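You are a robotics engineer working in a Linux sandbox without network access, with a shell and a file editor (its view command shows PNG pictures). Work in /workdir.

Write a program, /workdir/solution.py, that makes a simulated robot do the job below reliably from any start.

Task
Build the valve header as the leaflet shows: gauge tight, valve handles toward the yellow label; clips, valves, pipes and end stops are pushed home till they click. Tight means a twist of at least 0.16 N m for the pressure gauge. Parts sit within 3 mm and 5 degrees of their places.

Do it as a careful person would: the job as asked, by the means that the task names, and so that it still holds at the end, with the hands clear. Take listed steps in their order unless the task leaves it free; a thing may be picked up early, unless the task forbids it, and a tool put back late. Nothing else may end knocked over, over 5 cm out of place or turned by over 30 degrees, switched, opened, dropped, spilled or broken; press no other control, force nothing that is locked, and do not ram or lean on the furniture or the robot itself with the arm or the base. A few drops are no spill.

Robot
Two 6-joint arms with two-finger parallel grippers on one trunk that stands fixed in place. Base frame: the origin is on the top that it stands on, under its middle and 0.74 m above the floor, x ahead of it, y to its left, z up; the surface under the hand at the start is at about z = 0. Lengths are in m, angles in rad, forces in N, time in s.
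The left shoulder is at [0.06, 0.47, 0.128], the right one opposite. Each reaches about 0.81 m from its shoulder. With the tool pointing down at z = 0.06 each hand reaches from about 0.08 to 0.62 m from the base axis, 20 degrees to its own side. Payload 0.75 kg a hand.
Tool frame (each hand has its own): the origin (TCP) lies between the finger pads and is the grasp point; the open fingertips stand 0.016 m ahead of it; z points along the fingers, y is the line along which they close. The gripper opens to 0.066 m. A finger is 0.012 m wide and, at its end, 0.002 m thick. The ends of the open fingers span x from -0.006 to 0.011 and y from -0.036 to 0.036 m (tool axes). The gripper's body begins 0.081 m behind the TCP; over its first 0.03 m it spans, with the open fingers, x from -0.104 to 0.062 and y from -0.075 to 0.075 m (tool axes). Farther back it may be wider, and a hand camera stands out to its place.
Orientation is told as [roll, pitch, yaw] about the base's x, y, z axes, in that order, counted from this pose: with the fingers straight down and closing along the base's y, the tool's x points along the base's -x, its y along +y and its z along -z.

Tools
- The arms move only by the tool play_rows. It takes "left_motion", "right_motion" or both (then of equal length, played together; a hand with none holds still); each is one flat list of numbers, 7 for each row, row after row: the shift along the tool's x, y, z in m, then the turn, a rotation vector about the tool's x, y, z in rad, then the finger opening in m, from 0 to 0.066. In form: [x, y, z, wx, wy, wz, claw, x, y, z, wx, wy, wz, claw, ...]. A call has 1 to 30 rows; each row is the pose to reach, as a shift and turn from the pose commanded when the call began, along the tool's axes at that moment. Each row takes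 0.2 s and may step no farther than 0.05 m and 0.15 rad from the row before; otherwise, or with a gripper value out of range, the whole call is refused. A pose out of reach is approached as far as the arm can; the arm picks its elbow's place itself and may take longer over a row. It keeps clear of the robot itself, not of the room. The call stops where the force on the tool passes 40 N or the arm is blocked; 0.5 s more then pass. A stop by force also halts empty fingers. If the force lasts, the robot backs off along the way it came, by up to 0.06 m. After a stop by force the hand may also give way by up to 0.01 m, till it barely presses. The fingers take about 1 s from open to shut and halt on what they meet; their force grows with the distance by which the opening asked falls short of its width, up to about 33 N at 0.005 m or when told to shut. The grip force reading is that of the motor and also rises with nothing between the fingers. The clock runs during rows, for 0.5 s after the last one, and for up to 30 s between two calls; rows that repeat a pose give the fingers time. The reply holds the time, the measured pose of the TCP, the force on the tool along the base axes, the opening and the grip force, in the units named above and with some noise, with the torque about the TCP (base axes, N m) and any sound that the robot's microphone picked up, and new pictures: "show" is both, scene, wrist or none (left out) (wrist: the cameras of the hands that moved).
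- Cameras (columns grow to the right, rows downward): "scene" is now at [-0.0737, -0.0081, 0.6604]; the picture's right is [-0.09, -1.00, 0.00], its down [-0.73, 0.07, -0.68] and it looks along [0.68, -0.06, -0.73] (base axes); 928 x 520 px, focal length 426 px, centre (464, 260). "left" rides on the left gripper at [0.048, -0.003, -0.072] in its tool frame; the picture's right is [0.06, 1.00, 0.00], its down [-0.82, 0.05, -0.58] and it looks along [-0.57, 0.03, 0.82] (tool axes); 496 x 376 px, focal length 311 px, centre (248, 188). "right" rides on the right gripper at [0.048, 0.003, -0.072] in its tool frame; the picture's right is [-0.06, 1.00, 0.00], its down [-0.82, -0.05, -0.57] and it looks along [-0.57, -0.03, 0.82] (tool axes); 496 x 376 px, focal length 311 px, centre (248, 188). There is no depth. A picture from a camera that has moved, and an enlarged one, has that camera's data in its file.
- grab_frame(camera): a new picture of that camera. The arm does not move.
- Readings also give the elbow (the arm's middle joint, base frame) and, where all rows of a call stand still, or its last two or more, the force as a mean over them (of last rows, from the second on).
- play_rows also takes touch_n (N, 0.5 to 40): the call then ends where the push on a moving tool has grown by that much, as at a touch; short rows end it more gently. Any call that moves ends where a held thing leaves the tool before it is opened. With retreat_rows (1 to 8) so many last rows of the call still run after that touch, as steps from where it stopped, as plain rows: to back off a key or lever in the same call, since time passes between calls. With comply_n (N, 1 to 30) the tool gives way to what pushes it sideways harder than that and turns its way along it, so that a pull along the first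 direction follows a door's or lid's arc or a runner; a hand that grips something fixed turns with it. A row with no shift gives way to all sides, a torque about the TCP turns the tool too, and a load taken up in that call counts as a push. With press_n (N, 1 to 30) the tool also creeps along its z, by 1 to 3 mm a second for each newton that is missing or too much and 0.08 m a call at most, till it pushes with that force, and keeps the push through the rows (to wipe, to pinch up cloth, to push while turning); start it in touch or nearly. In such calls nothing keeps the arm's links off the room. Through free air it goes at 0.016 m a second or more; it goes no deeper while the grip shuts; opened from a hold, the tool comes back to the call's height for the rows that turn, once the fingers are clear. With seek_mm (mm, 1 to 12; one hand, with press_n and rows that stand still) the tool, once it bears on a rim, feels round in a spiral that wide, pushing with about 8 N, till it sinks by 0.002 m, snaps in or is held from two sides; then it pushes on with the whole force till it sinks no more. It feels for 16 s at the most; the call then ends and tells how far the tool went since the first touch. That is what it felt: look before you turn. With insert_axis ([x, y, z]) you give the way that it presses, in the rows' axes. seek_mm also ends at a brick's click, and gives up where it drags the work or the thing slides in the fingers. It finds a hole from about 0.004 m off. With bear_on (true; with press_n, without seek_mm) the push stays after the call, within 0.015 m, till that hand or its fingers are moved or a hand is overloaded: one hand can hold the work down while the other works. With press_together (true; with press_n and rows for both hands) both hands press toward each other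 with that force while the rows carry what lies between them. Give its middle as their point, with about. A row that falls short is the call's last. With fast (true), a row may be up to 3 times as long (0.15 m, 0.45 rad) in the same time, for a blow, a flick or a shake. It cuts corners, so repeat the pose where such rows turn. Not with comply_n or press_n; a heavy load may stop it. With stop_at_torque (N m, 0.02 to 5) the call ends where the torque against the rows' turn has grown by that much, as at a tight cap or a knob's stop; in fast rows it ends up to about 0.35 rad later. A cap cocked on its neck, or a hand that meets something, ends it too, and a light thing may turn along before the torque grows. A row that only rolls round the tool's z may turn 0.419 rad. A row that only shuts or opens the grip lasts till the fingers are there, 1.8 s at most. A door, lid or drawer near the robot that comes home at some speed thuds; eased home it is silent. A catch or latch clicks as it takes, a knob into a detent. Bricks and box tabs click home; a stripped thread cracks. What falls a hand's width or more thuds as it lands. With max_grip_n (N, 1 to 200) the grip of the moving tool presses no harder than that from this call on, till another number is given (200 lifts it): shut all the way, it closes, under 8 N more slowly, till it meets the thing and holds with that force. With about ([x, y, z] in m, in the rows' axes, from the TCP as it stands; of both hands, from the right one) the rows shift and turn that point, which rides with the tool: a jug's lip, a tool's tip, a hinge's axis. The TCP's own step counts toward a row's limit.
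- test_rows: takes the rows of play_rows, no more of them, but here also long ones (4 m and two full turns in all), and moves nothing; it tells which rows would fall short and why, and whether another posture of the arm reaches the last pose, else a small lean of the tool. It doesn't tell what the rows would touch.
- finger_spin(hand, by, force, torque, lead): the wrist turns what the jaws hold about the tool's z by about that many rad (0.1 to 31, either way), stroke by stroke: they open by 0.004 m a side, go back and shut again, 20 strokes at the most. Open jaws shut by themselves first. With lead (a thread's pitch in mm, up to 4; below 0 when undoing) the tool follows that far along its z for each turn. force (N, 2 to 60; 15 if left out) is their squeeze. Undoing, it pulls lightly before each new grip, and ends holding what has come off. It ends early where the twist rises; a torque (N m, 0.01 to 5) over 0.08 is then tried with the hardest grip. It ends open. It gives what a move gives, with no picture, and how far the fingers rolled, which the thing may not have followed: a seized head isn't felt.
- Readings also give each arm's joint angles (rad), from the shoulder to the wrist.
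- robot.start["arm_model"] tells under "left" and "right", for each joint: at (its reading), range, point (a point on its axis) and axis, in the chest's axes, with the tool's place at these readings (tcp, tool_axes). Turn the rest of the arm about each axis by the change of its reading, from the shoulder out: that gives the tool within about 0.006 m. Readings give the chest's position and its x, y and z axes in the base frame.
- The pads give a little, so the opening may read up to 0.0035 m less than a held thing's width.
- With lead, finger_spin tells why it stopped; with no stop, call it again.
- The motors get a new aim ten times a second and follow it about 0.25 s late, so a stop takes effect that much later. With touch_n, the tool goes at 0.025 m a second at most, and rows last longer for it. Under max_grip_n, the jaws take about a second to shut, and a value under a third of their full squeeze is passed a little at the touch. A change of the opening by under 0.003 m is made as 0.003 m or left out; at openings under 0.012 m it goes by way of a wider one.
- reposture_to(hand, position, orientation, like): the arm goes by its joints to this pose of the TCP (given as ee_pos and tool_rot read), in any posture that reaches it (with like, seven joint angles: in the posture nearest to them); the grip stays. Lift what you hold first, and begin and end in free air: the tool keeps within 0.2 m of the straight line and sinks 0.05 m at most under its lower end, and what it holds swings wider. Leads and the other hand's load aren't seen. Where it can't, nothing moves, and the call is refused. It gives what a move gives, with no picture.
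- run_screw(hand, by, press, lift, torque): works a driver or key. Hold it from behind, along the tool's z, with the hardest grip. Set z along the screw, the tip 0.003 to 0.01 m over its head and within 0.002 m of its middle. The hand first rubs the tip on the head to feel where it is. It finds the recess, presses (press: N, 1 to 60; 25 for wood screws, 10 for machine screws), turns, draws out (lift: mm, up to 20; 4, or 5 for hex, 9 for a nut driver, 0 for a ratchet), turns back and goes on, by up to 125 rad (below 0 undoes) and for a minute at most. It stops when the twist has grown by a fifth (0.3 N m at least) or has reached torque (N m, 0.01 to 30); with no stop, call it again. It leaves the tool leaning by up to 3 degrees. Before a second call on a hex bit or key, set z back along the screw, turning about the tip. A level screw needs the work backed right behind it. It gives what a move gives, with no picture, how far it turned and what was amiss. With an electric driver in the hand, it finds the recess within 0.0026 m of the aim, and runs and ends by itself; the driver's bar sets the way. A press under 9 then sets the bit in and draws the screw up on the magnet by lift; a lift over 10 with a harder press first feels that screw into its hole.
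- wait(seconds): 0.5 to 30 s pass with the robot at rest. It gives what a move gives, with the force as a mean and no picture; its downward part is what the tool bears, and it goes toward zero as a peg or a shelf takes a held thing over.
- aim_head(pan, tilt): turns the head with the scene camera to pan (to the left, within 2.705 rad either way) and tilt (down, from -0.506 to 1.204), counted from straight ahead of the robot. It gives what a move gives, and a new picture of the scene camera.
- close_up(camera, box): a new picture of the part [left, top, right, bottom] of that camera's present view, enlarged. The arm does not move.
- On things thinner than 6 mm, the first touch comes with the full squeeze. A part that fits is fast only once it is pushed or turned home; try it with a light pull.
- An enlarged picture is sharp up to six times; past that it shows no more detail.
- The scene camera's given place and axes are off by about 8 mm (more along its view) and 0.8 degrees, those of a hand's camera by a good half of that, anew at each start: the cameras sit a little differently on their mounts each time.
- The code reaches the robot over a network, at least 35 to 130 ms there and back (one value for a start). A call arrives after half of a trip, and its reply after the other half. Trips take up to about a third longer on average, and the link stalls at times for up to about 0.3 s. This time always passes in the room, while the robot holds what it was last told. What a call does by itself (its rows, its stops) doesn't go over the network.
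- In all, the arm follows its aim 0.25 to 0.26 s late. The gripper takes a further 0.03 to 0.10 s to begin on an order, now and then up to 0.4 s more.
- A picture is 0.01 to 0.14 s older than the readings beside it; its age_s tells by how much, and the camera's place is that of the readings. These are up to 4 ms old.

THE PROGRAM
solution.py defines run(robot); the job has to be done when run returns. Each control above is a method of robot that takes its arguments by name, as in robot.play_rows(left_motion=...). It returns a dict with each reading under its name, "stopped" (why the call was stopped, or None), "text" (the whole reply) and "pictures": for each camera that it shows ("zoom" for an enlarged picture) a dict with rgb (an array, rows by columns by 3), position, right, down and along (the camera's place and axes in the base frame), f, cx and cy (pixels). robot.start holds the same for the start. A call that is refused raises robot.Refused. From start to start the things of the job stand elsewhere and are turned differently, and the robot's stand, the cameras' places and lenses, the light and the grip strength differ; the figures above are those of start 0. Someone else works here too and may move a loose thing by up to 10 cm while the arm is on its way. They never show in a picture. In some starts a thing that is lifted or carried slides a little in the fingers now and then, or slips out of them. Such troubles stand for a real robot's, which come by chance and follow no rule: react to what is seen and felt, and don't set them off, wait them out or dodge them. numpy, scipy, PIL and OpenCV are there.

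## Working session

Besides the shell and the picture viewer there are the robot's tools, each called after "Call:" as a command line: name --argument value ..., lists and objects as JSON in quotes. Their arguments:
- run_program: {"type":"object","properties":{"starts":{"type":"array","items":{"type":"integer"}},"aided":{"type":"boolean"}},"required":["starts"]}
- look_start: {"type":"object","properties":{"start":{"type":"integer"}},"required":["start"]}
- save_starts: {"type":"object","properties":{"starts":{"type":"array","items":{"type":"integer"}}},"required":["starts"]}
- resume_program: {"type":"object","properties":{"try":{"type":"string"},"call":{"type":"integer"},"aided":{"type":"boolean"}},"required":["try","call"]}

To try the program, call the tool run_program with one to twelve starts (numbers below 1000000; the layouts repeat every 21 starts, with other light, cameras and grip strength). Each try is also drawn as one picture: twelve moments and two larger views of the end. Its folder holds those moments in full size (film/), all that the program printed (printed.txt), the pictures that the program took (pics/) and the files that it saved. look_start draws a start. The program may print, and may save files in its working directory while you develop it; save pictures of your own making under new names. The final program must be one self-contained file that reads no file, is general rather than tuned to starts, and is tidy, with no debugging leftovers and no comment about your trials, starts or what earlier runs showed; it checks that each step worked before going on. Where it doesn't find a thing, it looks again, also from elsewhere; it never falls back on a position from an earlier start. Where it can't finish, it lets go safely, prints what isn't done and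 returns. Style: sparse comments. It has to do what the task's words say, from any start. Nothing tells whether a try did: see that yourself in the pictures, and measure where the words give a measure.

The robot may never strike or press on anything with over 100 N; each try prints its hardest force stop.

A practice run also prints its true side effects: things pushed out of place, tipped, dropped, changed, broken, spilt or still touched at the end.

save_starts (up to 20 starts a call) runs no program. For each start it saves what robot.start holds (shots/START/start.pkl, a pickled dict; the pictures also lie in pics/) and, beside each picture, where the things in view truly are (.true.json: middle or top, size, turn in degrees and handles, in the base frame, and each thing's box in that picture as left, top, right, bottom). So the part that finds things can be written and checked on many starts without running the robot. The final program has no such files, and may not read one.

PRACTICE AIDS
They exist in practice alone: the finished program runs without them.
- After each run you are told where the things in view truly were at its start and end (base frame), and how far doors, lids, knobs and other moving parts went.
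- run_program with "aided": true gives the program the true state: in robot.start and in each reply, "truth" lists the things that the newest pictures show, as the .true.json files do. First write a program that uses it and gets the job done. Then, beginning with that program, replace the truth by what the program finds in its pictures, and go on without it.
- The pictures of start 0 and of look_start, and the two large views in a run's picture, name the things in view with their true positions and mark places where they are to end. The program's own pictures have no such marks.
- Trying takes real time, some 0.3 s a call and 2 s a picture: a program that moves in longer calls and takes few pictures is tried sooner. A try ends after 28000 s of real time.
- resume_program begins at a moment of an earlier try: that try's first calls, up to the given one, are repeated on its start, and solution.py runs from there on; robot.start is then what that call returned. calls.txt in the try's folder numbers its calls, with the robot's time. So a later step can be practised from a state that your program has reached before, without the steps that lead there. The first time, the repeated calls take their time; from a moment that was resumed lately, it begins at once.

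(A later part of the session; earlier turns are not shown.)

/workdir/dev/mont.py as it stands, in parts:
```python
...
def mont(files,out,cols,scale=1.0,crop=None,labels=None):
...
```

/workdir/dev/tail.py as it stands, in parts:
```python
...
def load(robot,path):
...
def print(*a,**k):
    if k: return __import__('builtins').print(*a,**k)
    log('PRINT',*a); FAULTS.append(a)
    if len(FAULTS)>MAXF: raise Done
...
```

```bash
cd /workdir; cat src/i_job.py; cat dev/full.py dev/x.py
```

```text
# ---------------------------------------------------------------- the job

ORDER = ['header', 'first clip', 'second clip', 'gauge', 'blue valve', 'white valve', 'red valve',
         'red pipe', 'white pipe', 'blue pipe', 'red stop', 'white stop', 'blue stop']
SEAT = {'header': 43.5, 'clip': 44.5, 'gauge': 18.5, 'valve': 16.5, 'pipe': 43.5, 'stop': 69.5}
DEPTH = {'header': 26., 'clip': 7.5, 'gauge': 6., 'valve': 16.5, 'pipe': 18.5, 'stop': 15.5}
SUNK = {'header': 4.5, 'clip': 4.8, 'gauge': 3.3, 'valve': 11., 'pipe': 11., 'stop': 11.}
HOVER = 6.


class Job:
    def __init__(self, robot):
        self.robot, self.bench = robot, Bench()
        self.hands = [Hand(robot, side) for side in (LEFT, RIGHT)]
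        self.hands[0].other, self.hands[1].other = self.hands[::-1]
        self.eyes = Eyes(robot, self.bench, self.hands)
        self.failed = []

    def travel(self, hand, T, opening=None):
        q, room = hand.solve(T)
        if room < -.05:
            raise Trouble('out of reach')
        obstacles = self.bench.shape(hand.held) + hand.other.shape()
        hand.follow(route(hand, q, obstacles, hand.width if opening is None else opening), opening)

    def park(self, hand):
        if not hand.parked():
            self.travel(hand, park_pose(hand.side))

    def prepare(self):
        for hand in self.hands:
            hand.rest_at(inverse(hand.side, park_pose(hand.side))[0])
        self.eyes.find_bench()
        middle = self.bench.mount[:3, 3]
        for hand in self.hands:
            shots, s = [], hand.side
            for at, lean, yaw, opening in (((-60, -120, 200), (0, 0), 0, OPEN), ((-10, -40, 170), (.1, .5), .9, 44),
                                           ((0, -130, 150), (.4, .4), -.3, 28)):
                R = frame([lean[0], lean[1] * s, -1], -heading(yaw * s))
                self.travel(hand, pose(middle + np.array(at) * [1, s, 1], R), opening)
                shots.append((self.robot.grab_frame(camera=hand.name)['pictures'][hand.name], hand.q, hand.width))
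            self.eyes.calibrate(hand, shots)
            self.park(hand)

    def goals(self, part):
        bench = self.bench
        if part.kind == 'header':
            return [bench.mount @ pose(SEAT['header'] * Z)]
        if part.kind == 'clip':
            places = [bench.mount @ pose([0, y, SEAT['clip']]) for y in (-SADDLE_Y, SADDLE_Y)]
            return [T for T in places if not any(p.kind == 'clip' and p.home and norm((p.T - T)[:3, 3]) < 20 for p in bench.parts)]
        header = bench['header'].T
        if part.kind == 'gauge':
            return [header @ pose([0, STUD_Y, SEAT['gauge']])]
        kinds = ['valve', 'pipe', 'stop']
        return [header @ pose([0, SPIGOT_Y[part.colour], sum(SEAT[k] for k in kinds[:kinds.index(part.kind) + 1])])]

    def planner(self, part):
        goals = self.goals(part)
        return Planner(self.bench, self.hands, part, goals, [goals[0] @ FLIP] * (part.kind == 'header'), self.failed)

    def pick(self, part):
        """Takes the part with the grip that the plan for it begins with."""
        hand, G, width, hand.firm = self.planner(part).pick()
        self.park(hand.other)
        self.failed.append((hand.side, part.T @ G))
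        self.grasp(hand, part, G, width)
        if part.weight > HEAVY:
            self.draw_near(hand)
        hand.load = part.weight
        hand.lift(lift_of(part))
        self.check_hold(hand)
        self.failed.pop()
        return hand

    def grasp(self, hand, part, G, width):
        eyes = self.eyes
        self.travel(hand, part.T @ G @ pose(-BACK * Z), min(width + SPARE, OPEN))
        for back in (BACK, 22):
            if back < BACK:
                hand.slide(part.T @ G @ pose(-back * Z), 15)
            eyes.locate(hand, without=part)
            view = hand.view(part.centre(), part.radius + 12)
            score, T = eyes.spot(view, part, eyes.carried(hand), part.T, .75 if back == BACK else .35)
            if score < .25:
                raise Trouble(f'the {part.name} is not to be seen')
            before, part.T = part.T, eyes.ends(view, part, T, eyes.carried(hand))
            if unlike(part, before, part.T) > 1:
                raise Trouble(f'the {part.name} does not lie as thought')
        hand.reach(part.T @ G, 8, 2)
        hand.jaws(0)
        if abs(hand.width + 1.2 - width) > 3.5:
            raise Trouble(f'the grip on the {part.name} missed')
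        hand.held, hand.grip, hand.span = part, inv(part.T) @ hand.pose(), hand.width
        hand.grip = hand.grip @ pose((inv(hand.grip) @ G)[1, 3] * Y)

    def check_hold(self, hand):
        if hand.width < hand.span - 8:
            hand.lose()
        if hand.held is None:
            raise Trouble('it slipped out of the fingers')
        self.eyes.check_grip(hand)

    def draw_near(self, hand):
        """Slides a heavy part toward the shoulder, as far as is free: the stretched arm cannot lift it."""
        part, T = hand.held, hand.pose()
        near = self.bench.shape(part)
        near = near.only(near.hulls()[..., 2].max(1) > self.bench.ground(part.centre()) + 2)
        best, skin = T, apply(part.T, part.skin[::2])
        for a in np.arange(0, 2 * PI, PI / 12):
            for far in range(5, 115, 5):
                to = shifted(T, far * heading(a))
                if stretch(hand.side, to[:3, 3]) > stretch(hand.side, T[:3, 3]) - .6 * far:
                    break
                q = hand.solve(to)[0]
                if near.distance(skin + far * heading(a)).min() < 7 or clearance(near, hand.points(q[None], hand.width), RADII + WARY)[0] < 0:
                    break
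                best = min(best, to, key=lambda A: max(stretch(hand.side, A[:3, 3]), LOADED_REACH) + .1 * norm((A - T)[:3, 3]))
        if best is not T:
            hand.slide(best, 6)
            part.T = hand.pose() @ inv(hand.grip)

    def release(self, hand):
        part = hand.held
        part.T = hand.pose() @ inv(hand.grip)
        hand.held, hand.load = None, 0.
        hand.jaws(min(hand.width + SPARE + 1.5, OPEN))
        self.withdraw(hand)

    def withdraw(self, hand):
        hand.slide(hand.pose() @ pose(-BACK * Z), 10)
        if hand.astray:
            hand.rest_at(hand.q)

    def bring_over(self, hand, T):
        self.travel(hand, T @ hand.grip)
        self.check_hold(hand)
        self.eyes.locate(hand)

    def put_down(self, hand, T):
        self.bring_over(hand, shifted(T, lift_of(hand.held) * Z))
        hand.slide(shifted(T, 6 * Z) @ hand.grip, 10)
        hand.slide(shifted(T, -3 * Z) @ hand.grip, 1.5, learn=False)
        hand.bear(0)
        self.release(hand)

    def align(self, hand, goal, height):
        """Brings the held part to a height over its goal; returns the tool's pose for the goal."""
        part = hand.held
        want = shifted(goal, height * Z)
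        tool = want @ hand.grip
        for _ in range(3):
            hand.slide(tool, 6)
            T, _ = self.eyes.held_pose(hand, want[:3, 3], 150 if part.kind == 'header' else 35)
            if part.round:
                want = pose(want[:3, 3], frame(want[:3, 2], T[:3, 0]))
            v, w = gap(T, want)
            tool = want @ inv(T) @ hand.pose()
            if norm(v[:2]) < 1.3 and abs(v[2]) < 3 and norm(w) < 1.5 * DEG:
                break
        return shifted(tool, -height * Z)

    def enter(self, hand, goal):
        """Lowers the held part into its seat, feeling for it if it lands on the rim; returns the tool's pose there."""
        depth = DEPTH[hand.held.kind]
        self.bring_over(hand, shifted(goal, (depth + HOVER + 10) * Z))
        for _ in range(3):
            tool = self.align(hand, goal, depth + HOVER)
            height = lambda: (hand.pose() - tool)[2, 3]
            hand.slide(shifted(tool, (depth + 3) * Z), 1.5)
            hand.slide(shifted(tool, (depth - 9) * Z), 1.5, learn=False)
            for radius in (1.3, 2.4, 3.5):
                if height() > depth - 2.7:
                    hand.stir(shifted(tool, (depth - 8) * Z), radius)
            if height() < depth - 2.7:
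                hand.slide(shifted(hand.pose(), -(height() + 1) * Z), 2.5, learn=False)
                if height() < SUNK[hand.held.kind]:
                    return tool
            hand.slide(shifted(hand.pose(), (depth + HOVER + 4 - height()) * Z), 4)
            self.check_hold(hand)
        raise Trouble('it does not go in')

    def push(self, hand, lowest):
        """Pushes down ever harder till something snaps, or till the tool has sunk too far."""
        force = 7.
        for reading in (23, 30, 34, 37, 42, None):
            if 'snap' in hand.heard or hand.pose()[2, 3] < lowest or hand.bear(force) or reading is None:
                break
            force += np.clip((reading - hand.force[2]) / 1.45, 1.5, 10)
        hand.bear(0)
        return 'snap' in hand.heard

    def press(self, hand, part):
        """Presses a part home with the tips of the shut fingers."""
        top = apply(part.T, part.skin)[:, 2].max()
        tip = np.r_[part.T[:2, 3], top]
        turns = [rot(lean * DEG * heading(a)) @ rot(yaw * Z) @ DOWN for lean in (0, 10, 20)
                 for a in np.arange(0, 2 * PI, PI / 4 if lean else 7) for yaw in np.arange(0, 2 * PI, PI / 6)]
        tools = np.array([pose(tip - R @ TIP, R) for R in turns])
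        cost = self.planner(part).rate(hand, tools, np.full(len(tools), -SPARE), True, look=True) + 8 * (1 + tools[:, 2, 2])
        if not np.isfinite(cost.min()):
            return False
        tool = tools[cost.argmin()]
        self.travel(hand, shifted(tool, 22 * Z), 0)
        self.eyes.locate(hand)
        hand.reach(shifted(tool, 5 * Z), 5)
        hand.slide(shifted(tool, -5 * Z), 1.5, learn=False)
        done = self.push(hand, tool[2, 3] - 16)
        self.withdraw(hand)
        return done

    def screw(self, part):
        """Turns the gauge tight in half turns, holding it from above by its faces."""
        pinch, options = apply(part.T, [.8, 0, 42]), []
        for hand, lean, face in itertools.product(self.hands, (0, 3, 6, 9), (-1, 1)):
            outward = unit((pinch - shoulder(hand.side)) * [1, 1, 0])
            R = frame(np.tan(lean * DEG) * outward - Z, face * part.T[:3, 1])
            tool = pose(pinch - R[:, 2] * PAD[2], R)
            q, room = hand.solve(np.array([tool @ turn(a * Z) for a in np.linspace(0, PI, 9)]))
            if room.min() > .1 and np.abs(np.diff(q, axis=0)).max() < 1:
                options.append((self.planner(part).rate(hand, tool[None], np.array([OPEN]), True, look=True)[0] + lean / 2, hand, tool))
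        cost, hand, tool = min(options, key=lambda o: o[0], default=(np.inf, None, None))
        if not np.isfinite(cost):
            raise Trouble('no grip to turn it with')
        self.park(hand.other)
        self.grasp(hand, part, inv(part.T) @ tool, 22.5)
        hand.held = None
        for stroke in range(10):
            hand.bear(2)
            start = hand.q[5]
            twist = hand.twist(PI)
            part.T = part.T @ turn(-abs(hand.q[5] - start) * Z) @ pose(-.75 * Z)
            hand.bear(0)
            hand.jaws(OPEN)
            if twist > TIGHT:
                break
            hand.send([hand.aim @ turn(-PI * Z)])
            hand.jaws(0)
        self.withdraw(hand)
        if twist < TIGHT:
            raise Trouble('it does not come tight')

    def fit_part(self, hand, goal):
        part = hand.held
        hand.heard, hand.firm = '', False
        tool = self.enter(hand, goal)
        done = part.kind in ('header', 'gauge') or self.push(hand, tool[2, 3] - 4)
        self.release(hand)
        part.T = goal
        if part.kind == 'gauge':
            self.screw(part)
        part.home = done or self.press(hand, part)
        if not part.home:
            part.T, part.lead = goal @ UPEND.get(part.kind, np.eye(4)), .3
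            raise Trouble('it does not snap home')

    def advance(self, part):
        """Takes the part one step on: to its place, or to where it can be taken anew."""
        hand = next((h for h in self.hands if h.held is part), None)
        if hand is None:
            if part.T is None:
                self.search(part)
            hand = self.pick(part)
        T, twin, final = self.planner(part).put(hand, hand.firm)
        hand.grip = twin @ hand.grip
        (self.fit_part if final else self.put_down)(hand, T)

    def search(self, part):
        """Looks for a part that the head does not see with the hand cameras."""
        for hand, (x, y) in itertools.product(self.hands, ((380, 380), (480, 260), (480, 60), (370, 120))):
            self.park(hand.other)
            self.travel(hand, pose([x, -y * hand.side, 260], frame([.45, .25 * hand.side * (y < 300), -1], -X)), OPEN)
            view = self.eyes.locate(hand)
            score, T = self.eyes.spot(view, part, self.eyes.carried(hand))
            if score > .2:
                view = hand.view(part.centre(T), part.radius + 20)
                score, T = self.eyes.spot(view, part, self.eyes.carried(hand), T)
            if score > FOUND:
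                return self.eyes.note(part, self.eyes.ends(view, part, T, self.eyes.carried(hand)), view.eye)
        raise Trouble(f'the {part.name} is not to be found')

    def clear(self):
        """Takes the empty hands out of the way and looks at the bench."""
        for hand in self.hands:
            if hand.held is None:
                self.park(hand)
        self.eyes.survey()

    def recover(self, part):
        for hand in self.hands:
            if hand.width < hand.span - 8:
                hand.lose()
            if hand.held is not None:
                return hand.rise(25)
            if not hand.parked():
                hand.jaws(hand.width + SPARE)
                self.withdraw(hand)
        self.clear()
        if part.T is not None and not self.eyes.inspect(part, part.T):
            part.T = None

    def install(self, part):
        self.failed, faults = [], 0
        for _ in range(20):
            try:
                if faults:
                    faults = 0
                    self.recover(part)
                self.advance(part)
            except Trouble as why:
                print(f'{part.name}: {why}')
                faults += 1
            if part.home:
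                return self.clear()
        raise Trouble(f'the {part.name} could not be fitted')
def finish(job):
    for name in ORDER:
        part=job.bench[name]
        if not part.home:
            job.install(part); save(job,name)
def main(robot):
    job=Job(robot); job.prepare(); save(job,'prep'); finish(job)
def main(robot):
    job,_=load(robot,'/workdir/runs/035_start0/state571.pkl'); finish(job)
```

```bash
cd /workdir; cat dev/tail.py dev/S dev/layout.py dev/util.py dev/sub.py dev/mont.py; ls runs | tail -20; du -sh runs; df -h /workdir | tail -1
```

```text
# ======== DEV
import pickle, time, os, traceback, json
np.set_printoptions(precision=1,suppress=True,linewidth=200)
LOGF=open('log.txt','w'); T00=time.time()
def log(*a): print(f'[{PX.n}]',*a,file=LOGF,flush=True)
class Proxy:
    n=0; truth=None; clock=0
    def bind(s,r,n0): s.r=r; s.start=r.start; s.Refused=r.Refused; s.n=n0; s.n0=n0; s.wait_t=0
    def __getattr__(s,k):
        if k.startswith('__') or k=='r': raise AttributeError(k)
        def call(**kw):
            t=time.time(); rep=getattr(s.r,k)(**kw); s.n+=1; s.wait_t+=time.time()-t
            s.clock=rep.get('clock',s.clock)
            if rep.get('truth'): s.truth=rep['truth']
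            for cam,pic in (rep.get('pictures') or {}).items():
                name=f'p{s.n:04d}_{cam}.png'; cv2.imwrite(name,np.ascontiguousarray(pic['rgb'][...,::-1]),[cv2.IMWRITE_PNG_COMPRESSION,1]); pic['file']=name; PICS.append({a:b for a,b in pic.items() if a!='rgb'})
            odd=[l for l in rep['text'].splitlines() if l.strip() and not l.startswith(('left_','right_','clock','chest','head pan','left joints','right joints','truth','stopped','stops so far')) and 'pics/' not in l and k not in ('close_up','grab_frame')]
            if odd or rep['stopped']: log('   !',k,(rep['stopped'] or '')[:110],odd)
            return rep
        return call
    def __reduce__(s): return (getpx,())
def getpx(): return PX
PX=Proxy(); PICS=[]
def draw(view,items,others=None):
    im=np.ascontiguousarray((view.rgb[...,::-1]*255).astype(np.uint8))
    for i,sh in enumerate(items):
        e=Edges(view,sh,others,2000)
        for u,b in zip(e.uv,e.border): cv2.circle(im,tuple((u*8).astype(int)),6,[(0,255,0),(255,0,255)][i%2] if b else (0,160,255),-1,cv2.LINE_AA,3)
    return im
def tru(part):
    th=PX.truth or []
    th=th['things'] if isinstance(th,dict) else th
    c=[t for t in th if part.kind in t['name'] and (part.colour or '') in t['name'] and 'mount' not in t['name'] and 'board' not in t['name']]
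    c=sorted(c,key=lambda t:-t['centre'][2])[:1]
    return ' '.join(f"true{np.array(t['centre'])*1e3} {t['yaw']} {t['tilt']}" for t in c)
def wrap(cls,name,after=None,before=None):
    f=getattr(cls,name)
    def g(*a,**k):
        b=before(*a,**k) if before else None
        r=f(*a,**k)
        if after: after(r,b,*a,**k)
        return r
    setattr(cls,name,g)
def D(A,B): v,w=gap(A,B); return f'{v}{w/DEG}'
LAST=[]
wrap(Fit,'__init__',lambda r,b,s,*a,**k:(LAST.append(s),LAST.__delitem__(slice(0,-8))))
def snap(tag,fit):
    for i,v in enumerate(fit.views): cv2.imwrite(f'o{PX.n:04d}_{tag}{i}.jpg',draw(v,[fit.shape.at(fit.T)],fit.others))
wrap(Eyes,'locate',lambda r,b,s,h,*a,**k:(log('  locate',h.name,'%.2f n%d'%(LAST[-1].score,LAST[-1].count),D(b,h.pose())),snap('loc',LAST[-1])),lambda s,h,*a,**k:h.pose())
wrap(Eyes,'calibrate',lambda r,b,s,h,*a:log('lens',h.name,D(lens(h.side),h.lens),h.error[:6]/DEG,h.error[6:9]))
def _spot(r,b,s,view,part,hidden,T=None,*a):
    if T is not None:
        log('  spot',part.name,'%.2f'%r[0],r[1] is not None and D(T,r[1]))
        if r[1] is not None: cv2.imwrite(f'o{PX.n:04d}_spot.jpg',draw(view,[part.shape.at(r[1])],hidden))
wrap(Eyes,'spot',_spot)
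wrap(Eyes,'check_grip',lambda r,b,s,h,*a:(log('  grip %.2f w%.1f'%(r,h.width),D(inv(b),inv(h.grip)),tru(h.held)),snap('grip',LAST[-1])),lambda s,h,*a:h.grip)
wrap(Eyes,'held_pose',lambda r,b,s,h,spot,*a:(log('  held %.2f'%r[1],'off',r[0][:3,3]-spot,'tilt',r[0][:2,2]/DEG,'yaw %.1f'%(np.arctan2(r[0][1,0],r[0][0,0])/DEG),'dgrip',D(inv(b),inv(h.grip)),tru(h.held)),log('     fits',[round(f.score,2) for f in LAST[-4:]],[(f.S@f.x)[:3] for f in LAST[-3:]]),snap('heldA',LAST[-4]),snap('heldB',LAST[-1])),lambda s,h,*a:h.grip)
wrap(Planner,'pick',lambda r,b,s:log('plan',s.part.name,r[0].name,'w',r[2],'firm',r[3],'cost %.1f'%s.total,'z',(s.part.T@r[1])[:3,2]*10,'at',s.part.centre(),'%.0fs'%(time.time()-b)),lambda s:time.time())
wrap(Planner,'put',lambda r,b,s,h,f:log(' put',r[2],r[0][:3,3],'z',(r[0]@r[1]@h.grip)[:3,2]*10,'%.0fs'%(time.time()-b)),lambda *a:time.time())
wrap(Hand,'slide',lambda r,b,s,T,*a,**k:log('    slide',D(T,s.pose()),'F',s.force,'load %.1f'%s.load))
wrap(Hand,'jaws',lambda r,b,s,o,**k:log('    jaws',o,'-> %.1f'%s.width,s.reply[s.name+'_finger_force']))
SERVO=open('servo.pkl','wb')
wrap(Hand,'follow',lambda r,b,s,path,*a,**k:(pickle.dump(dict(side=s.side,q0=b[0],c0=b[1],path=np.array(path),cmd=inverse(s.side,s.aim)[0],q=s.q,load=s.load,trim=b[2],force=s.force,held=s.held and s.held.name),SERVO),SERVO.flush()),lambda s,*a,**k:(s.q,inverse(s.side,s.aim)[0],s.trim.copy()))
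wrap(Hand,'bear',lambda r,b,s,f:log('    bear',f,D(b,s.pose()),'F',s.force,s.heard),lambda s,f:s.pose())
wrap(Hand,'stir',lambda r,b,s,T,rad:log('    seek',rad,D(T,s.pose()),'F',s.force))
wrap(Hand,'twist',lambda r,b,s,*a:log('    twist %.2f q5 %.2f -> %.2f z %.1f'%(r,b,s.q[5],s.pose()[2,3])),lambda s,*a:s.q[5])
wrap(Eyes,'ends',lambda r,b,s,v,p,*a:p.kind=='valve' and log('  ends',p.name,'%.2f %.2f lead %.2f'%(LAST[-2].score,LAST[-1].score,p.lead),r[:3,2]*10))
def _bench(r,b,s):
    log('mount',s.bench.mount[:3,3],'clutter',[c.c[0] for c in s.bench.clutter])
    for p in s.bench.parts: log(' ',p.name,p.T is not None and (p.centre(),p.T[:3,2]*10))
    cv2.imwrite('o0000_bench.jpg',draw(s.wide,[s.bench.shape()]))
wrap(Eyes,'find_bench',_bench)
def save(job,tag,extra=None):
    for v in [job.eyes.wide]+[h.wide for h in job.hands]: v.fields={}; v.stuff=v.rgb=v.smooth=v.raw=None
    for h in job.hands: h.reply={}
    pickle.dump((PX.n,todict(job),extra),open(f'state{PX.n}.pkl','wb')); log('SAVED',tag,PX.n,'t=%.0f real=%.0f robot=%.0f'%(PX.clock,time.time()-T00,PX.wait_t))
CL={c.__name__:c for c in (Job,Eyes,Hand,Bench,Part,Shape,View,Grips)}
def todict(o,memo=None):
    memo={} if memo is None else memo
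    if id(o) in memo: return memo[id(o)]
    if o is PX: return '<robot>'
    if type(o).__name__ in CL:
        d=memo[id(o)]={'__cls':type(o).__name__}
        d.update({k:todict(v,memo) for k,v in vars(o).items() if k not in ('grips','marks')}); return d
    if isinstance(o,list): l=memo[id(o)]=[]; l+=[todict(v,memo) for v in o]; return l
    return o
def fromdict(o,memo):
    if id(o) in memo: return memo[id(o)]
    if isinstance(o,str) and o=='<robot>': return PX
    if isinstance(o,dict) and '__cls' in o:
        x=memo[id(o)]=object.__new__(CL[o['__cls']]); x.marks=None
        vars(x).update({k:fromdict(v,memo) for k,v in o.items() if k!='__cls'}); return x
    if isinstance(o,list): l=memo[id(o)]=[]; l+=[fromdict(v,memo) for v in o]; return l
    return o
def load(robot,path):
    robot=getattr(robot,'r',robot)
    n,d,extra=pickle.load(open(path,'rb')); PX.bind(robot,n); job=fromdict(d,{})
    for p,new in zip(job.bench.parts,make_parts()):
        vars(p).update({k:v for k,v in vars(new).items() if k not in vars(p) or k in('shape','skin','rests','twins','middle','radius')})
    job.hands[0].other,job.hands[1].other=job.hands[::-1]
    for o,new in zip([job]+job.hands,[{'failed':[]}]+[dict(astray=False,span=h.width,firm=True) for h in job.hands]): vars(o).update({k:v for k,v in new.items() if k not in vars(o)})
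    JOB.append(job)
    return job,extra
EPI=open('episodes.pkl','wb'); JOB=[]; DEPTH_=[0]
wrap(View,'__init__',lambda r,b,s,pic,gain=1.:setattr(s,'src',({a:b for a,b in pic.items() if a!='rgb'},gain)))
def light(job):
    b=job.bench; cam=lambda v:v and dict(T=v.T,f=v.f,centre=v.centre,size=v.size)
    return dict(board=b.board,mount=b.mount,clutter=[c.arrays for c in b.clutter],parts=[{k:v for k,v in vars(p).items() if k in('T','home','lead')} for p in b.parts],
      hands=[dict({k:v for k,v in vars(h).items() if k not in('robot','other','reply','wide','held')},held=h.held and h.held.name,wide=cam(getattr(h,'wide',None))) for h in job.hands],
      eyes=dict({k:v for k,v in vars(job.eyes).items() if k not in ('robot','bench','hands','wide')},wide=cam(getattr(job.eyes,'wide',None))))
def enc(a):
    if isinstance(a,View): return ('View',a.src,a.T)
    if isinstance(a,Part): return ('Part',a.name)
    if isinstance(a,Hand): return ('Hand',a.name)
    if isinstance(a,Shape): return ('Shape',a.arrays)
    if isinstance(a,dict): return ('Pic',{k:v for k,v in a.items() if k!='rgb'})
    if isinstance(a,(list,tuple)): return ('List',[enc(x) for x in a])
    return ('',a)
def record(name):
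    f=getattr(Eyes,name)
    def g(s,*a,**k):
        if DEPTH_[0]: return f(s,*a,**k)
        head=pickle.dumps((light(JOB[0]),[enc(x) for x in a],{n:enc(x) for n,x in k.items()})); i=len(PICS); DEPTH_[0]=1
        try: return f(s,*a,**k)
        finally: DEPTH_[0]=0; pickle.dump(dict(name=name,n=PX.n,head=head,pics=PICS[i:],truth=PX.truth),EPI); EPI.flush()
    setattr(Eyes,name,g)
for name in ('find_bench','calibrate','locate','spot','ends','check_grip','held_pose','inspect','survey'): record(name)
wrap(Job,'__init__',lambda r,b,s,*a:JOB.append(s))
class Done(BaseException): pass
def print(*a,**k):
    if k: return __import__('builtins').print(*a,**k)
    log('PRINT',*a); FAULTS.append(a)
    if len(FAULTS)>MAXF: raise Done
FAULTS=[]; MAXF=8
def run(robot):
    PX.bind(robot,0)
    try: main(PX)
    except Done: log('DONE')
    except Exception: s=traceback.format_exc(); log(s); print(s[-200:],flush=True)
    log('END t=%.0f real=%.0f robot=%.0f'%(PX.clock,time.time()-T00,PX.wait_t))
#!/bin/bash
for d in /workdir/runs/$1*/; do echo "== $(basename $d)"; grep -E '^\[[0-9]+\] (plan| put|PRINT|SAVED|END|DONE|   !|    seek|NOTE)|Error|Trouble' $d/log.txt | grep -v "heard: snap\|went since" | cut -c1-${W:-130} | tail -${2:-60}; done
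exec(open("/workdir/dev/util.py").read())
class FakeRobot:
    def __init__(s,st): s.start=pickle.load(open(f'/workdir/shots/{st}/start.pkl','rb'))
def alltruth(st):
    out={}
    for k in (st,st+21):
        if k<40:
            for c in ('scene','left','right'):
                for t in json.load(open(f'/workdir/shots/{k}/pics/000_{c}.true.json'))['things']:
                    out[t['name'],round(t['centre'][0],2) if 'clip' in t['name'] else 0,round(t['centre'][1],1) if 'clip' in t['name'] else 0]=t
    return list(out.values())
def bench_of(st):
    b=Bench(); tr=alltruth(st); get=lambda n:[t for t in tr if n in t['name']]
    C=lambda t:np.array(t['centre'])*1e3
    my=C(get('header mount')[0])[1]; M=b.board=b.mount=pose([425,my,14]); t=get('leaflet')[0]
    b.clutter=[TRAY.at(M@pose([-125,445,-14])),LEAFLET.at(pose(C(t)*[1,1,0],rot(Z*(t['yaw']-90)*DEG)))]
    clips=get('clip')
    for p in b.parts:
        t=clips.pop() if p.kind=='clip' and clips else ([x for x in get(p.kind) if (p.colour or '') in x['name'] and (p.kind!='header' or 'brass' in x['name'])]+[None])[0]
        if t is None or (p.kind=='clip' and 'clip' not in t['name']): print('missing',st,p.name); continue
        yaw,tilt=t['yaw']*DEG,t['tilt']*DEG; R=rot(Z*yaw)
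        if p.kind=='header': R=rot(Z*(yaw-PI/2)); mid=[0,-9,8.5]
        elif p.kind=='clip': R=rot(Z*(yaw+PI/2)); mid=[0,0,9.5]
        elif p.kind=='pipe': mid=[0,0,42.5]
        elif p.kind=='stop': R=R@rot(X*tilt); mid=[0,0,11]
        elif p.kind=='gauge': mid=[0,0,35]; R=frame(heading(yaw-PI/2),-Z) if t['tilt']>45 else rot(Z*(yaw-PI/2))
        else:
            mid=[6.6,0,31]; R=rot(Z*(yaw-PI/2))
            if t['tilt']>45:
                a=heading(yaw+PI/2); a=a*np.sin(tilt)+Z*abs(np.cos(tilt))*np.sign(a[0]); R=frame(a,heading(yaw)-.29*Z)
        p.T=pose(C(t)-R@mid,R)
        if p.kind!='pipe': p.T=b.settled(p,p.T,-Z)
    return b
def make_job(st):
    job=Job(FakeRobot(st)); job.bench=job.eyes.bench=bench_of(st)
    for h in job.hands: h.q=h.solve(park_pose(h.side))[0]
    return job
if __name__=='__main__':
  for st in map(int,sys.argv[1:]):
    job=make_job(st); b=job.bench; line=f'{st} my{b.mount[1,3]:.0f}'; t0=time.time()
    for n in ORDER:
        p=b[n]; gs=job.goals(p); line+=' |'+(n[0]+n.split()[-1][0] if ' ' in n else n[:2]); done=False
        try:
            if p.T is None: raise Trouble('?')
            for k in range(5):
                pl=job.planner(p); h,G,w,firm=pl.pick()
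                if k==0: line+=f' {pl.total:.0f}:'
                h.q=route(h,h.solve(p.T@G@pose(-BACK*Z))[0],b.shape(),w+SPARE)[-1]
                h.grip,h.width,h.held=G,w,p; h.q=h.solve(shifted(p.T@G,Z*lift_of(p)))[0]
                T,twin,done=pl.put(h,firm); G=h.grip=twin@G; line+=f'{h.name[0]}{w:.0f}'+('' if done else '>')
                route(h,h.solve(shifted(T@G,Z*lift_of(p)))[0],b.shape(p),w)
                if done: line+='/%.0f/%.1f'%(np.degrees(np.arccos(-(T@G)[2,2])),h.solve(T@G)[0][2])
                p.T=T; h.held=None; h.q=h.solve(T@G@pose(-BACK*Z))[0]
                if done: break
        except Trouble as e:
            line+=' FAIL('+str(e)[:9]+')'+(str(p.centre().round()) if p.T is not None else '')
            for h in job.hands: h.held=None; h.q=h.solve(park_pose(h.side))[0]
        if not done: p.T=gs[0]
        p.home=True
    print(line,f'{time.time()-t0:.0f}s',flush=True)
import sys,glob,json,pickle,time
sys.path.insert(0,'/workdir/dev')
for f in sorted(glob.glob('/workdir/src/*.py')): exec(compile(open(f).read(),f,'exec'))
from mont import mont
np.set_printoptions(precision=2,suppress=True,linewidth=170)
def loadpic(f):
    d=json.load(open(f[:-4]+'.json')); d['rgb']=cv2.imread(f)[...,::-1].copy(); return d
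def draw(view,items,others=None,k=1,gamma=1):
    im=cv2.resize(np.ascontiguousarray((255*(view.raw[...,::-1]/255.)**gamma).astype(np.uint8)),None,fx=k,fy=k,interpolation=cv2.INTER_CUBIC)
    for i,sh in enumerate(items):
        e=Edges(view,sh,others,2000)
        for u,b in zip(e.uv,e.border): cv2.circle(im,tuple(((u+.5)*k*8-4).astype(int)),7,[(0,255,0),(255,0,255),(255,255,0)][i%3] if b else (0,160,255),-1,cv2.LINE_AA,3)
    return im
NAME={-1:'left',1:'right'}
def readT(r,s): return pose(np.array(r[NAME[s]+'_ee_pos'])*1e3,Rotation.from_euler('xyz',r[NAME[s]+'_tool_rot']).as_matrix()@DOWN)
def readq(r,s): return np.delete(np.array(r[NAME[s]+'_joint angles']),2)
def truth(s): return {(t['name'],i):t for i,t in enumerate(json.load(open(f'/workdir/shots/{s}/pics/000_scene.true.json'))['things'])}
def sub(f,a,b,n=1):
    f=f if '/' in f else __import__('glob').glob('/workdir/src/'+f+'_*.py')[0]
    s=open(f).read(); assert a in s,(f,a); open(f,'w').write(s.replace(a,b) if n==0 else s.replace(a,b,n))
import sys, cv2, numpy as np
FIT=__name__=='__main__'
def mont(files,out,cols,scale=1.0,crop=None,labels=None):
    import os; ims=[]; files=[f for f in files if not isinstance(f,str) or os.path.exists(f)]
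    for i,f in enumerate(files):
        im=cv2.imread(f) if isinstance(f,str) else f.copy()
        if crop: im=im[crop[1]:crop[3],crop[0]:crop[2]]
        im=cv2.resize(im,None,fx=scale,fy=scale,interpolation=cv2.INTER_AREA if scale<1 else cv2.INTER_CUBIC)
        if scale>0 and im.shape[1]>scale*620: im=cv2.resize(im,None,fx=scale*600/im.shape[1],fy=scale*600/im.shape[1],interpolation=cv2.INTER_AREA) if isinstance(f,str) and FIT else im
        t=labels[i] if labels else (f[-22:] if isinstance(f,str) else str(i))
        cv2.putText(im,t,(3,14),0,0.45,(0,0,0),3); cv2.putText(im,t,(3,14),0,0.45,(0,255,255),1)
        ims.append(im)
    h=max(i.shape[0] for i in ims); w=max(i.shape[1] for i in ims)
    rows=(len(ims)+cols-1)//cols
    M=np.zeros((rows*h,cols*w,3),np.uint8)
    for k,im in enumerate(ims):
        M[k//cols*h:k//cols*h+im.shape[0],k%cols*w:k%cols*w+im.shape[1]]=im
    cv2.imwrite(out,M)
if __name__=='__main__':
    mont(sys.argv[4:],sys.argv[1],int(sys.argv[2]),float(sys.argv[3]))
026_start2
027_start2
028_start2
029_start2
030_start0
030_start1
030_start7
030_start9
031_start0
031_start1
031_start7
031_start9
032_start0
033_start0
034_start0
035_start0
035_start1
035_start18
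035_start19
036_start0
1.5G	runs
/dev/vda        252G  3.0G   79G   4% /
```

```bash
cd /workdir; ls shots/0 shots/0/pics view | head -80; python3 -c "
import json
for t in json.load(open('shots/2/pics/000_scene.true.json'))['things']: print(t)
" | cut -c1-260
```

```text
shots/0:
pics
start.pkl

shots/0/pics:
000_left.json
000_left.png
000_left.true.json
000_right.json
000_right.png
000_right.true.json
000_scene.json
000_scene.png
000_scene.true.json

view:
a.png
b.png
{'name': 'brass header', 'centre': [0.575, 0.041, 0.039], 'size': [0.318, 0.032, 0.049], 'yaw': 90.0, 'tilt': 0, 'foot_top_z': [0.014, 0.063], 'box': [395, 213, 533, 242]}
{'name': 'saddle clip', 'centre': [0.496, -0.232, 0.024], 'size': [0.02, 0.046, 0.019], 'yaw': 131.0, 'tilt': 0, 'foot_top_z': [0.014, 0.033], 'box': [578, 254, 602, 276]}
{'name': 'saddle clip', 'centre': [0.64, 0.295, 0.016], 'size': [0.02, 0.046, 0.019], 'yaw': 89.0, 'tilt': 19, 'foot_top_z': [0.0, 0.033], 'box': [357, 206, 366, 214]}
{'name': 'pressure gauge', 'centre': [0.354, 0.359, 0.025], 'size': [0.05, 0.023, 0.07], 'yaw': 148.0, 'tilt': 91, 'foot_top_z': [0.013, 0.037], 'box': [277, 281, 311, 310]}
{'name': 'red push-fit valve', 'centre': [0.527, -0.185, 0.045], 'size': [0.024, 0.038, 0.062], 'yaw': 90.0, 'tilt': 0, 'foot_top_z': [0.014, 0.076], 'box': [561, 234, 577, 262]}
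{'name': 'white push-fit valve', 'centre': [0.472, -0.169, 0.024], 'size': [0.024, 0.038, 0.062], 'yaw': 178.0, 'tilt': 90, 'foot_top_z': [0.007, 0.04], 'box': [546, 261, 578, 280]}
{'name': 'blue push-fit valve', 'centre': [0.386, -0.212, 0.024], 'size': [0.024, 0.038, 0.062], 'yaw': -52.0, 'tilt': 90, 'foot_top_z': [0.007, 0.04], 'box': [569, 292, 601, 323]}
{'name': 'red pipe length', 'centre': [0.52, 0.285, 0.057], 'size': [0.016, 0.016, 0.085], 'yaw': 90.0, 'tilt': 0, 'foot_top_z': [0.014, 0.099], 'box': [344, 212, 358, 239]}
{'name': 'white pipe length', 'centre': [0.445, 0.285, 0.057], 'size': [0.016, 0.016, 0.085], 'yaw': 90.0, 'tilt': 0, 'foot_top_z': [0.014, 0.099], 'box': [333, 237, 349, 265]}
{'name': 'blue pipe length', 'centre': [0.37, 0.285, 0.057], 'size': [0.016, 0.016, 0.085], 'yaw': 90.0, 'tilt': 0, 'foot_top_z': [0.014, 0.099], 'box': [321, 266, 338, 294]}
{'name': 'red end stop', 'centre': [0.672, -0.035, 0.011], 'size': [0.024, 0.024, 0.022], 'yaw': -67.0, 'tilt': 0, 'foot_top_z': [0.0, 0.022], 'box': [494, 202, 505, 214]}
{'name': 'white end stop', 'centre': [0.479, 0.416, 0.011], 'size': [0.024, 0.024, 0.022], 'yaw': -64.0, 'tilt': 0, 'foot_top_z': [0.0, 0.022], 'box': [285, 245, 299, 259]}
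{'name': 'blue end stop', 'centre': [0.391, -0.297, 0.025], 'size': [0.024, 0.024, 0.022], 'yaw': 128.0, 'tilt': 0, 'foot_top_z': [0.014, 0.036], 'box': [623, 300, 638, 316]}
{'name': 'leaflet', 'centre': [0.186, 0.146, 0.133], 'size': [0.42, 0.193, 0.265], 'yaw': 88.0, 'tilt': 0, 'foot_top_z': [0.0, 0.265], 'box': [165, 323, 530, 474]}
{'name': 'header mount', 'centre': [0.425, 0.05, 0.042], 'size': [0.34, 0.11, 0.056], 'yaw': 90.0, 'tilt': 0, 'foot_top_z': [0.014, 0.07], 'box': [367, 252, 540, 312]}
{'name': 'valve header board', 'centre': [0.485, 0.05, 0.016], 'size': [0.7, 0.33, 0.032], 'yaw': 90.0, 'tilt': 0, 'foot_top_z': [0.0, 0.032], 'box': [270, 202, 637, 346]}
```

```bash
cd /workdir; python3 - <<'E'
import cv2,json,sys,numpy as np
sys.path.insert(0,'dev')
from mont import mont
ims=[];lab=[]
for s in (0,1,2,3,5,8,11,13,16,22,27,35):
    im=cv2.imread(f'shots/{s}/pics/000_scene.png')
    b=[t for t in json.load(open(f'shots/{s}/pics/000_scene.true.json'))['things'] if t['name']=='leaflet'][0]['box']
    c=im[max(b[1]-5,0):b[3]+5,max(b[0]-5,0):b[2]+5]
    ims.append(cv2.resize(c,(480,210),interpolation=cv2.INTER_CUBIC)); lab.append(str(s))
mont(ims,'view/a.png',3,1.0,labels=lab)
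E
```

```text
(no output)
```

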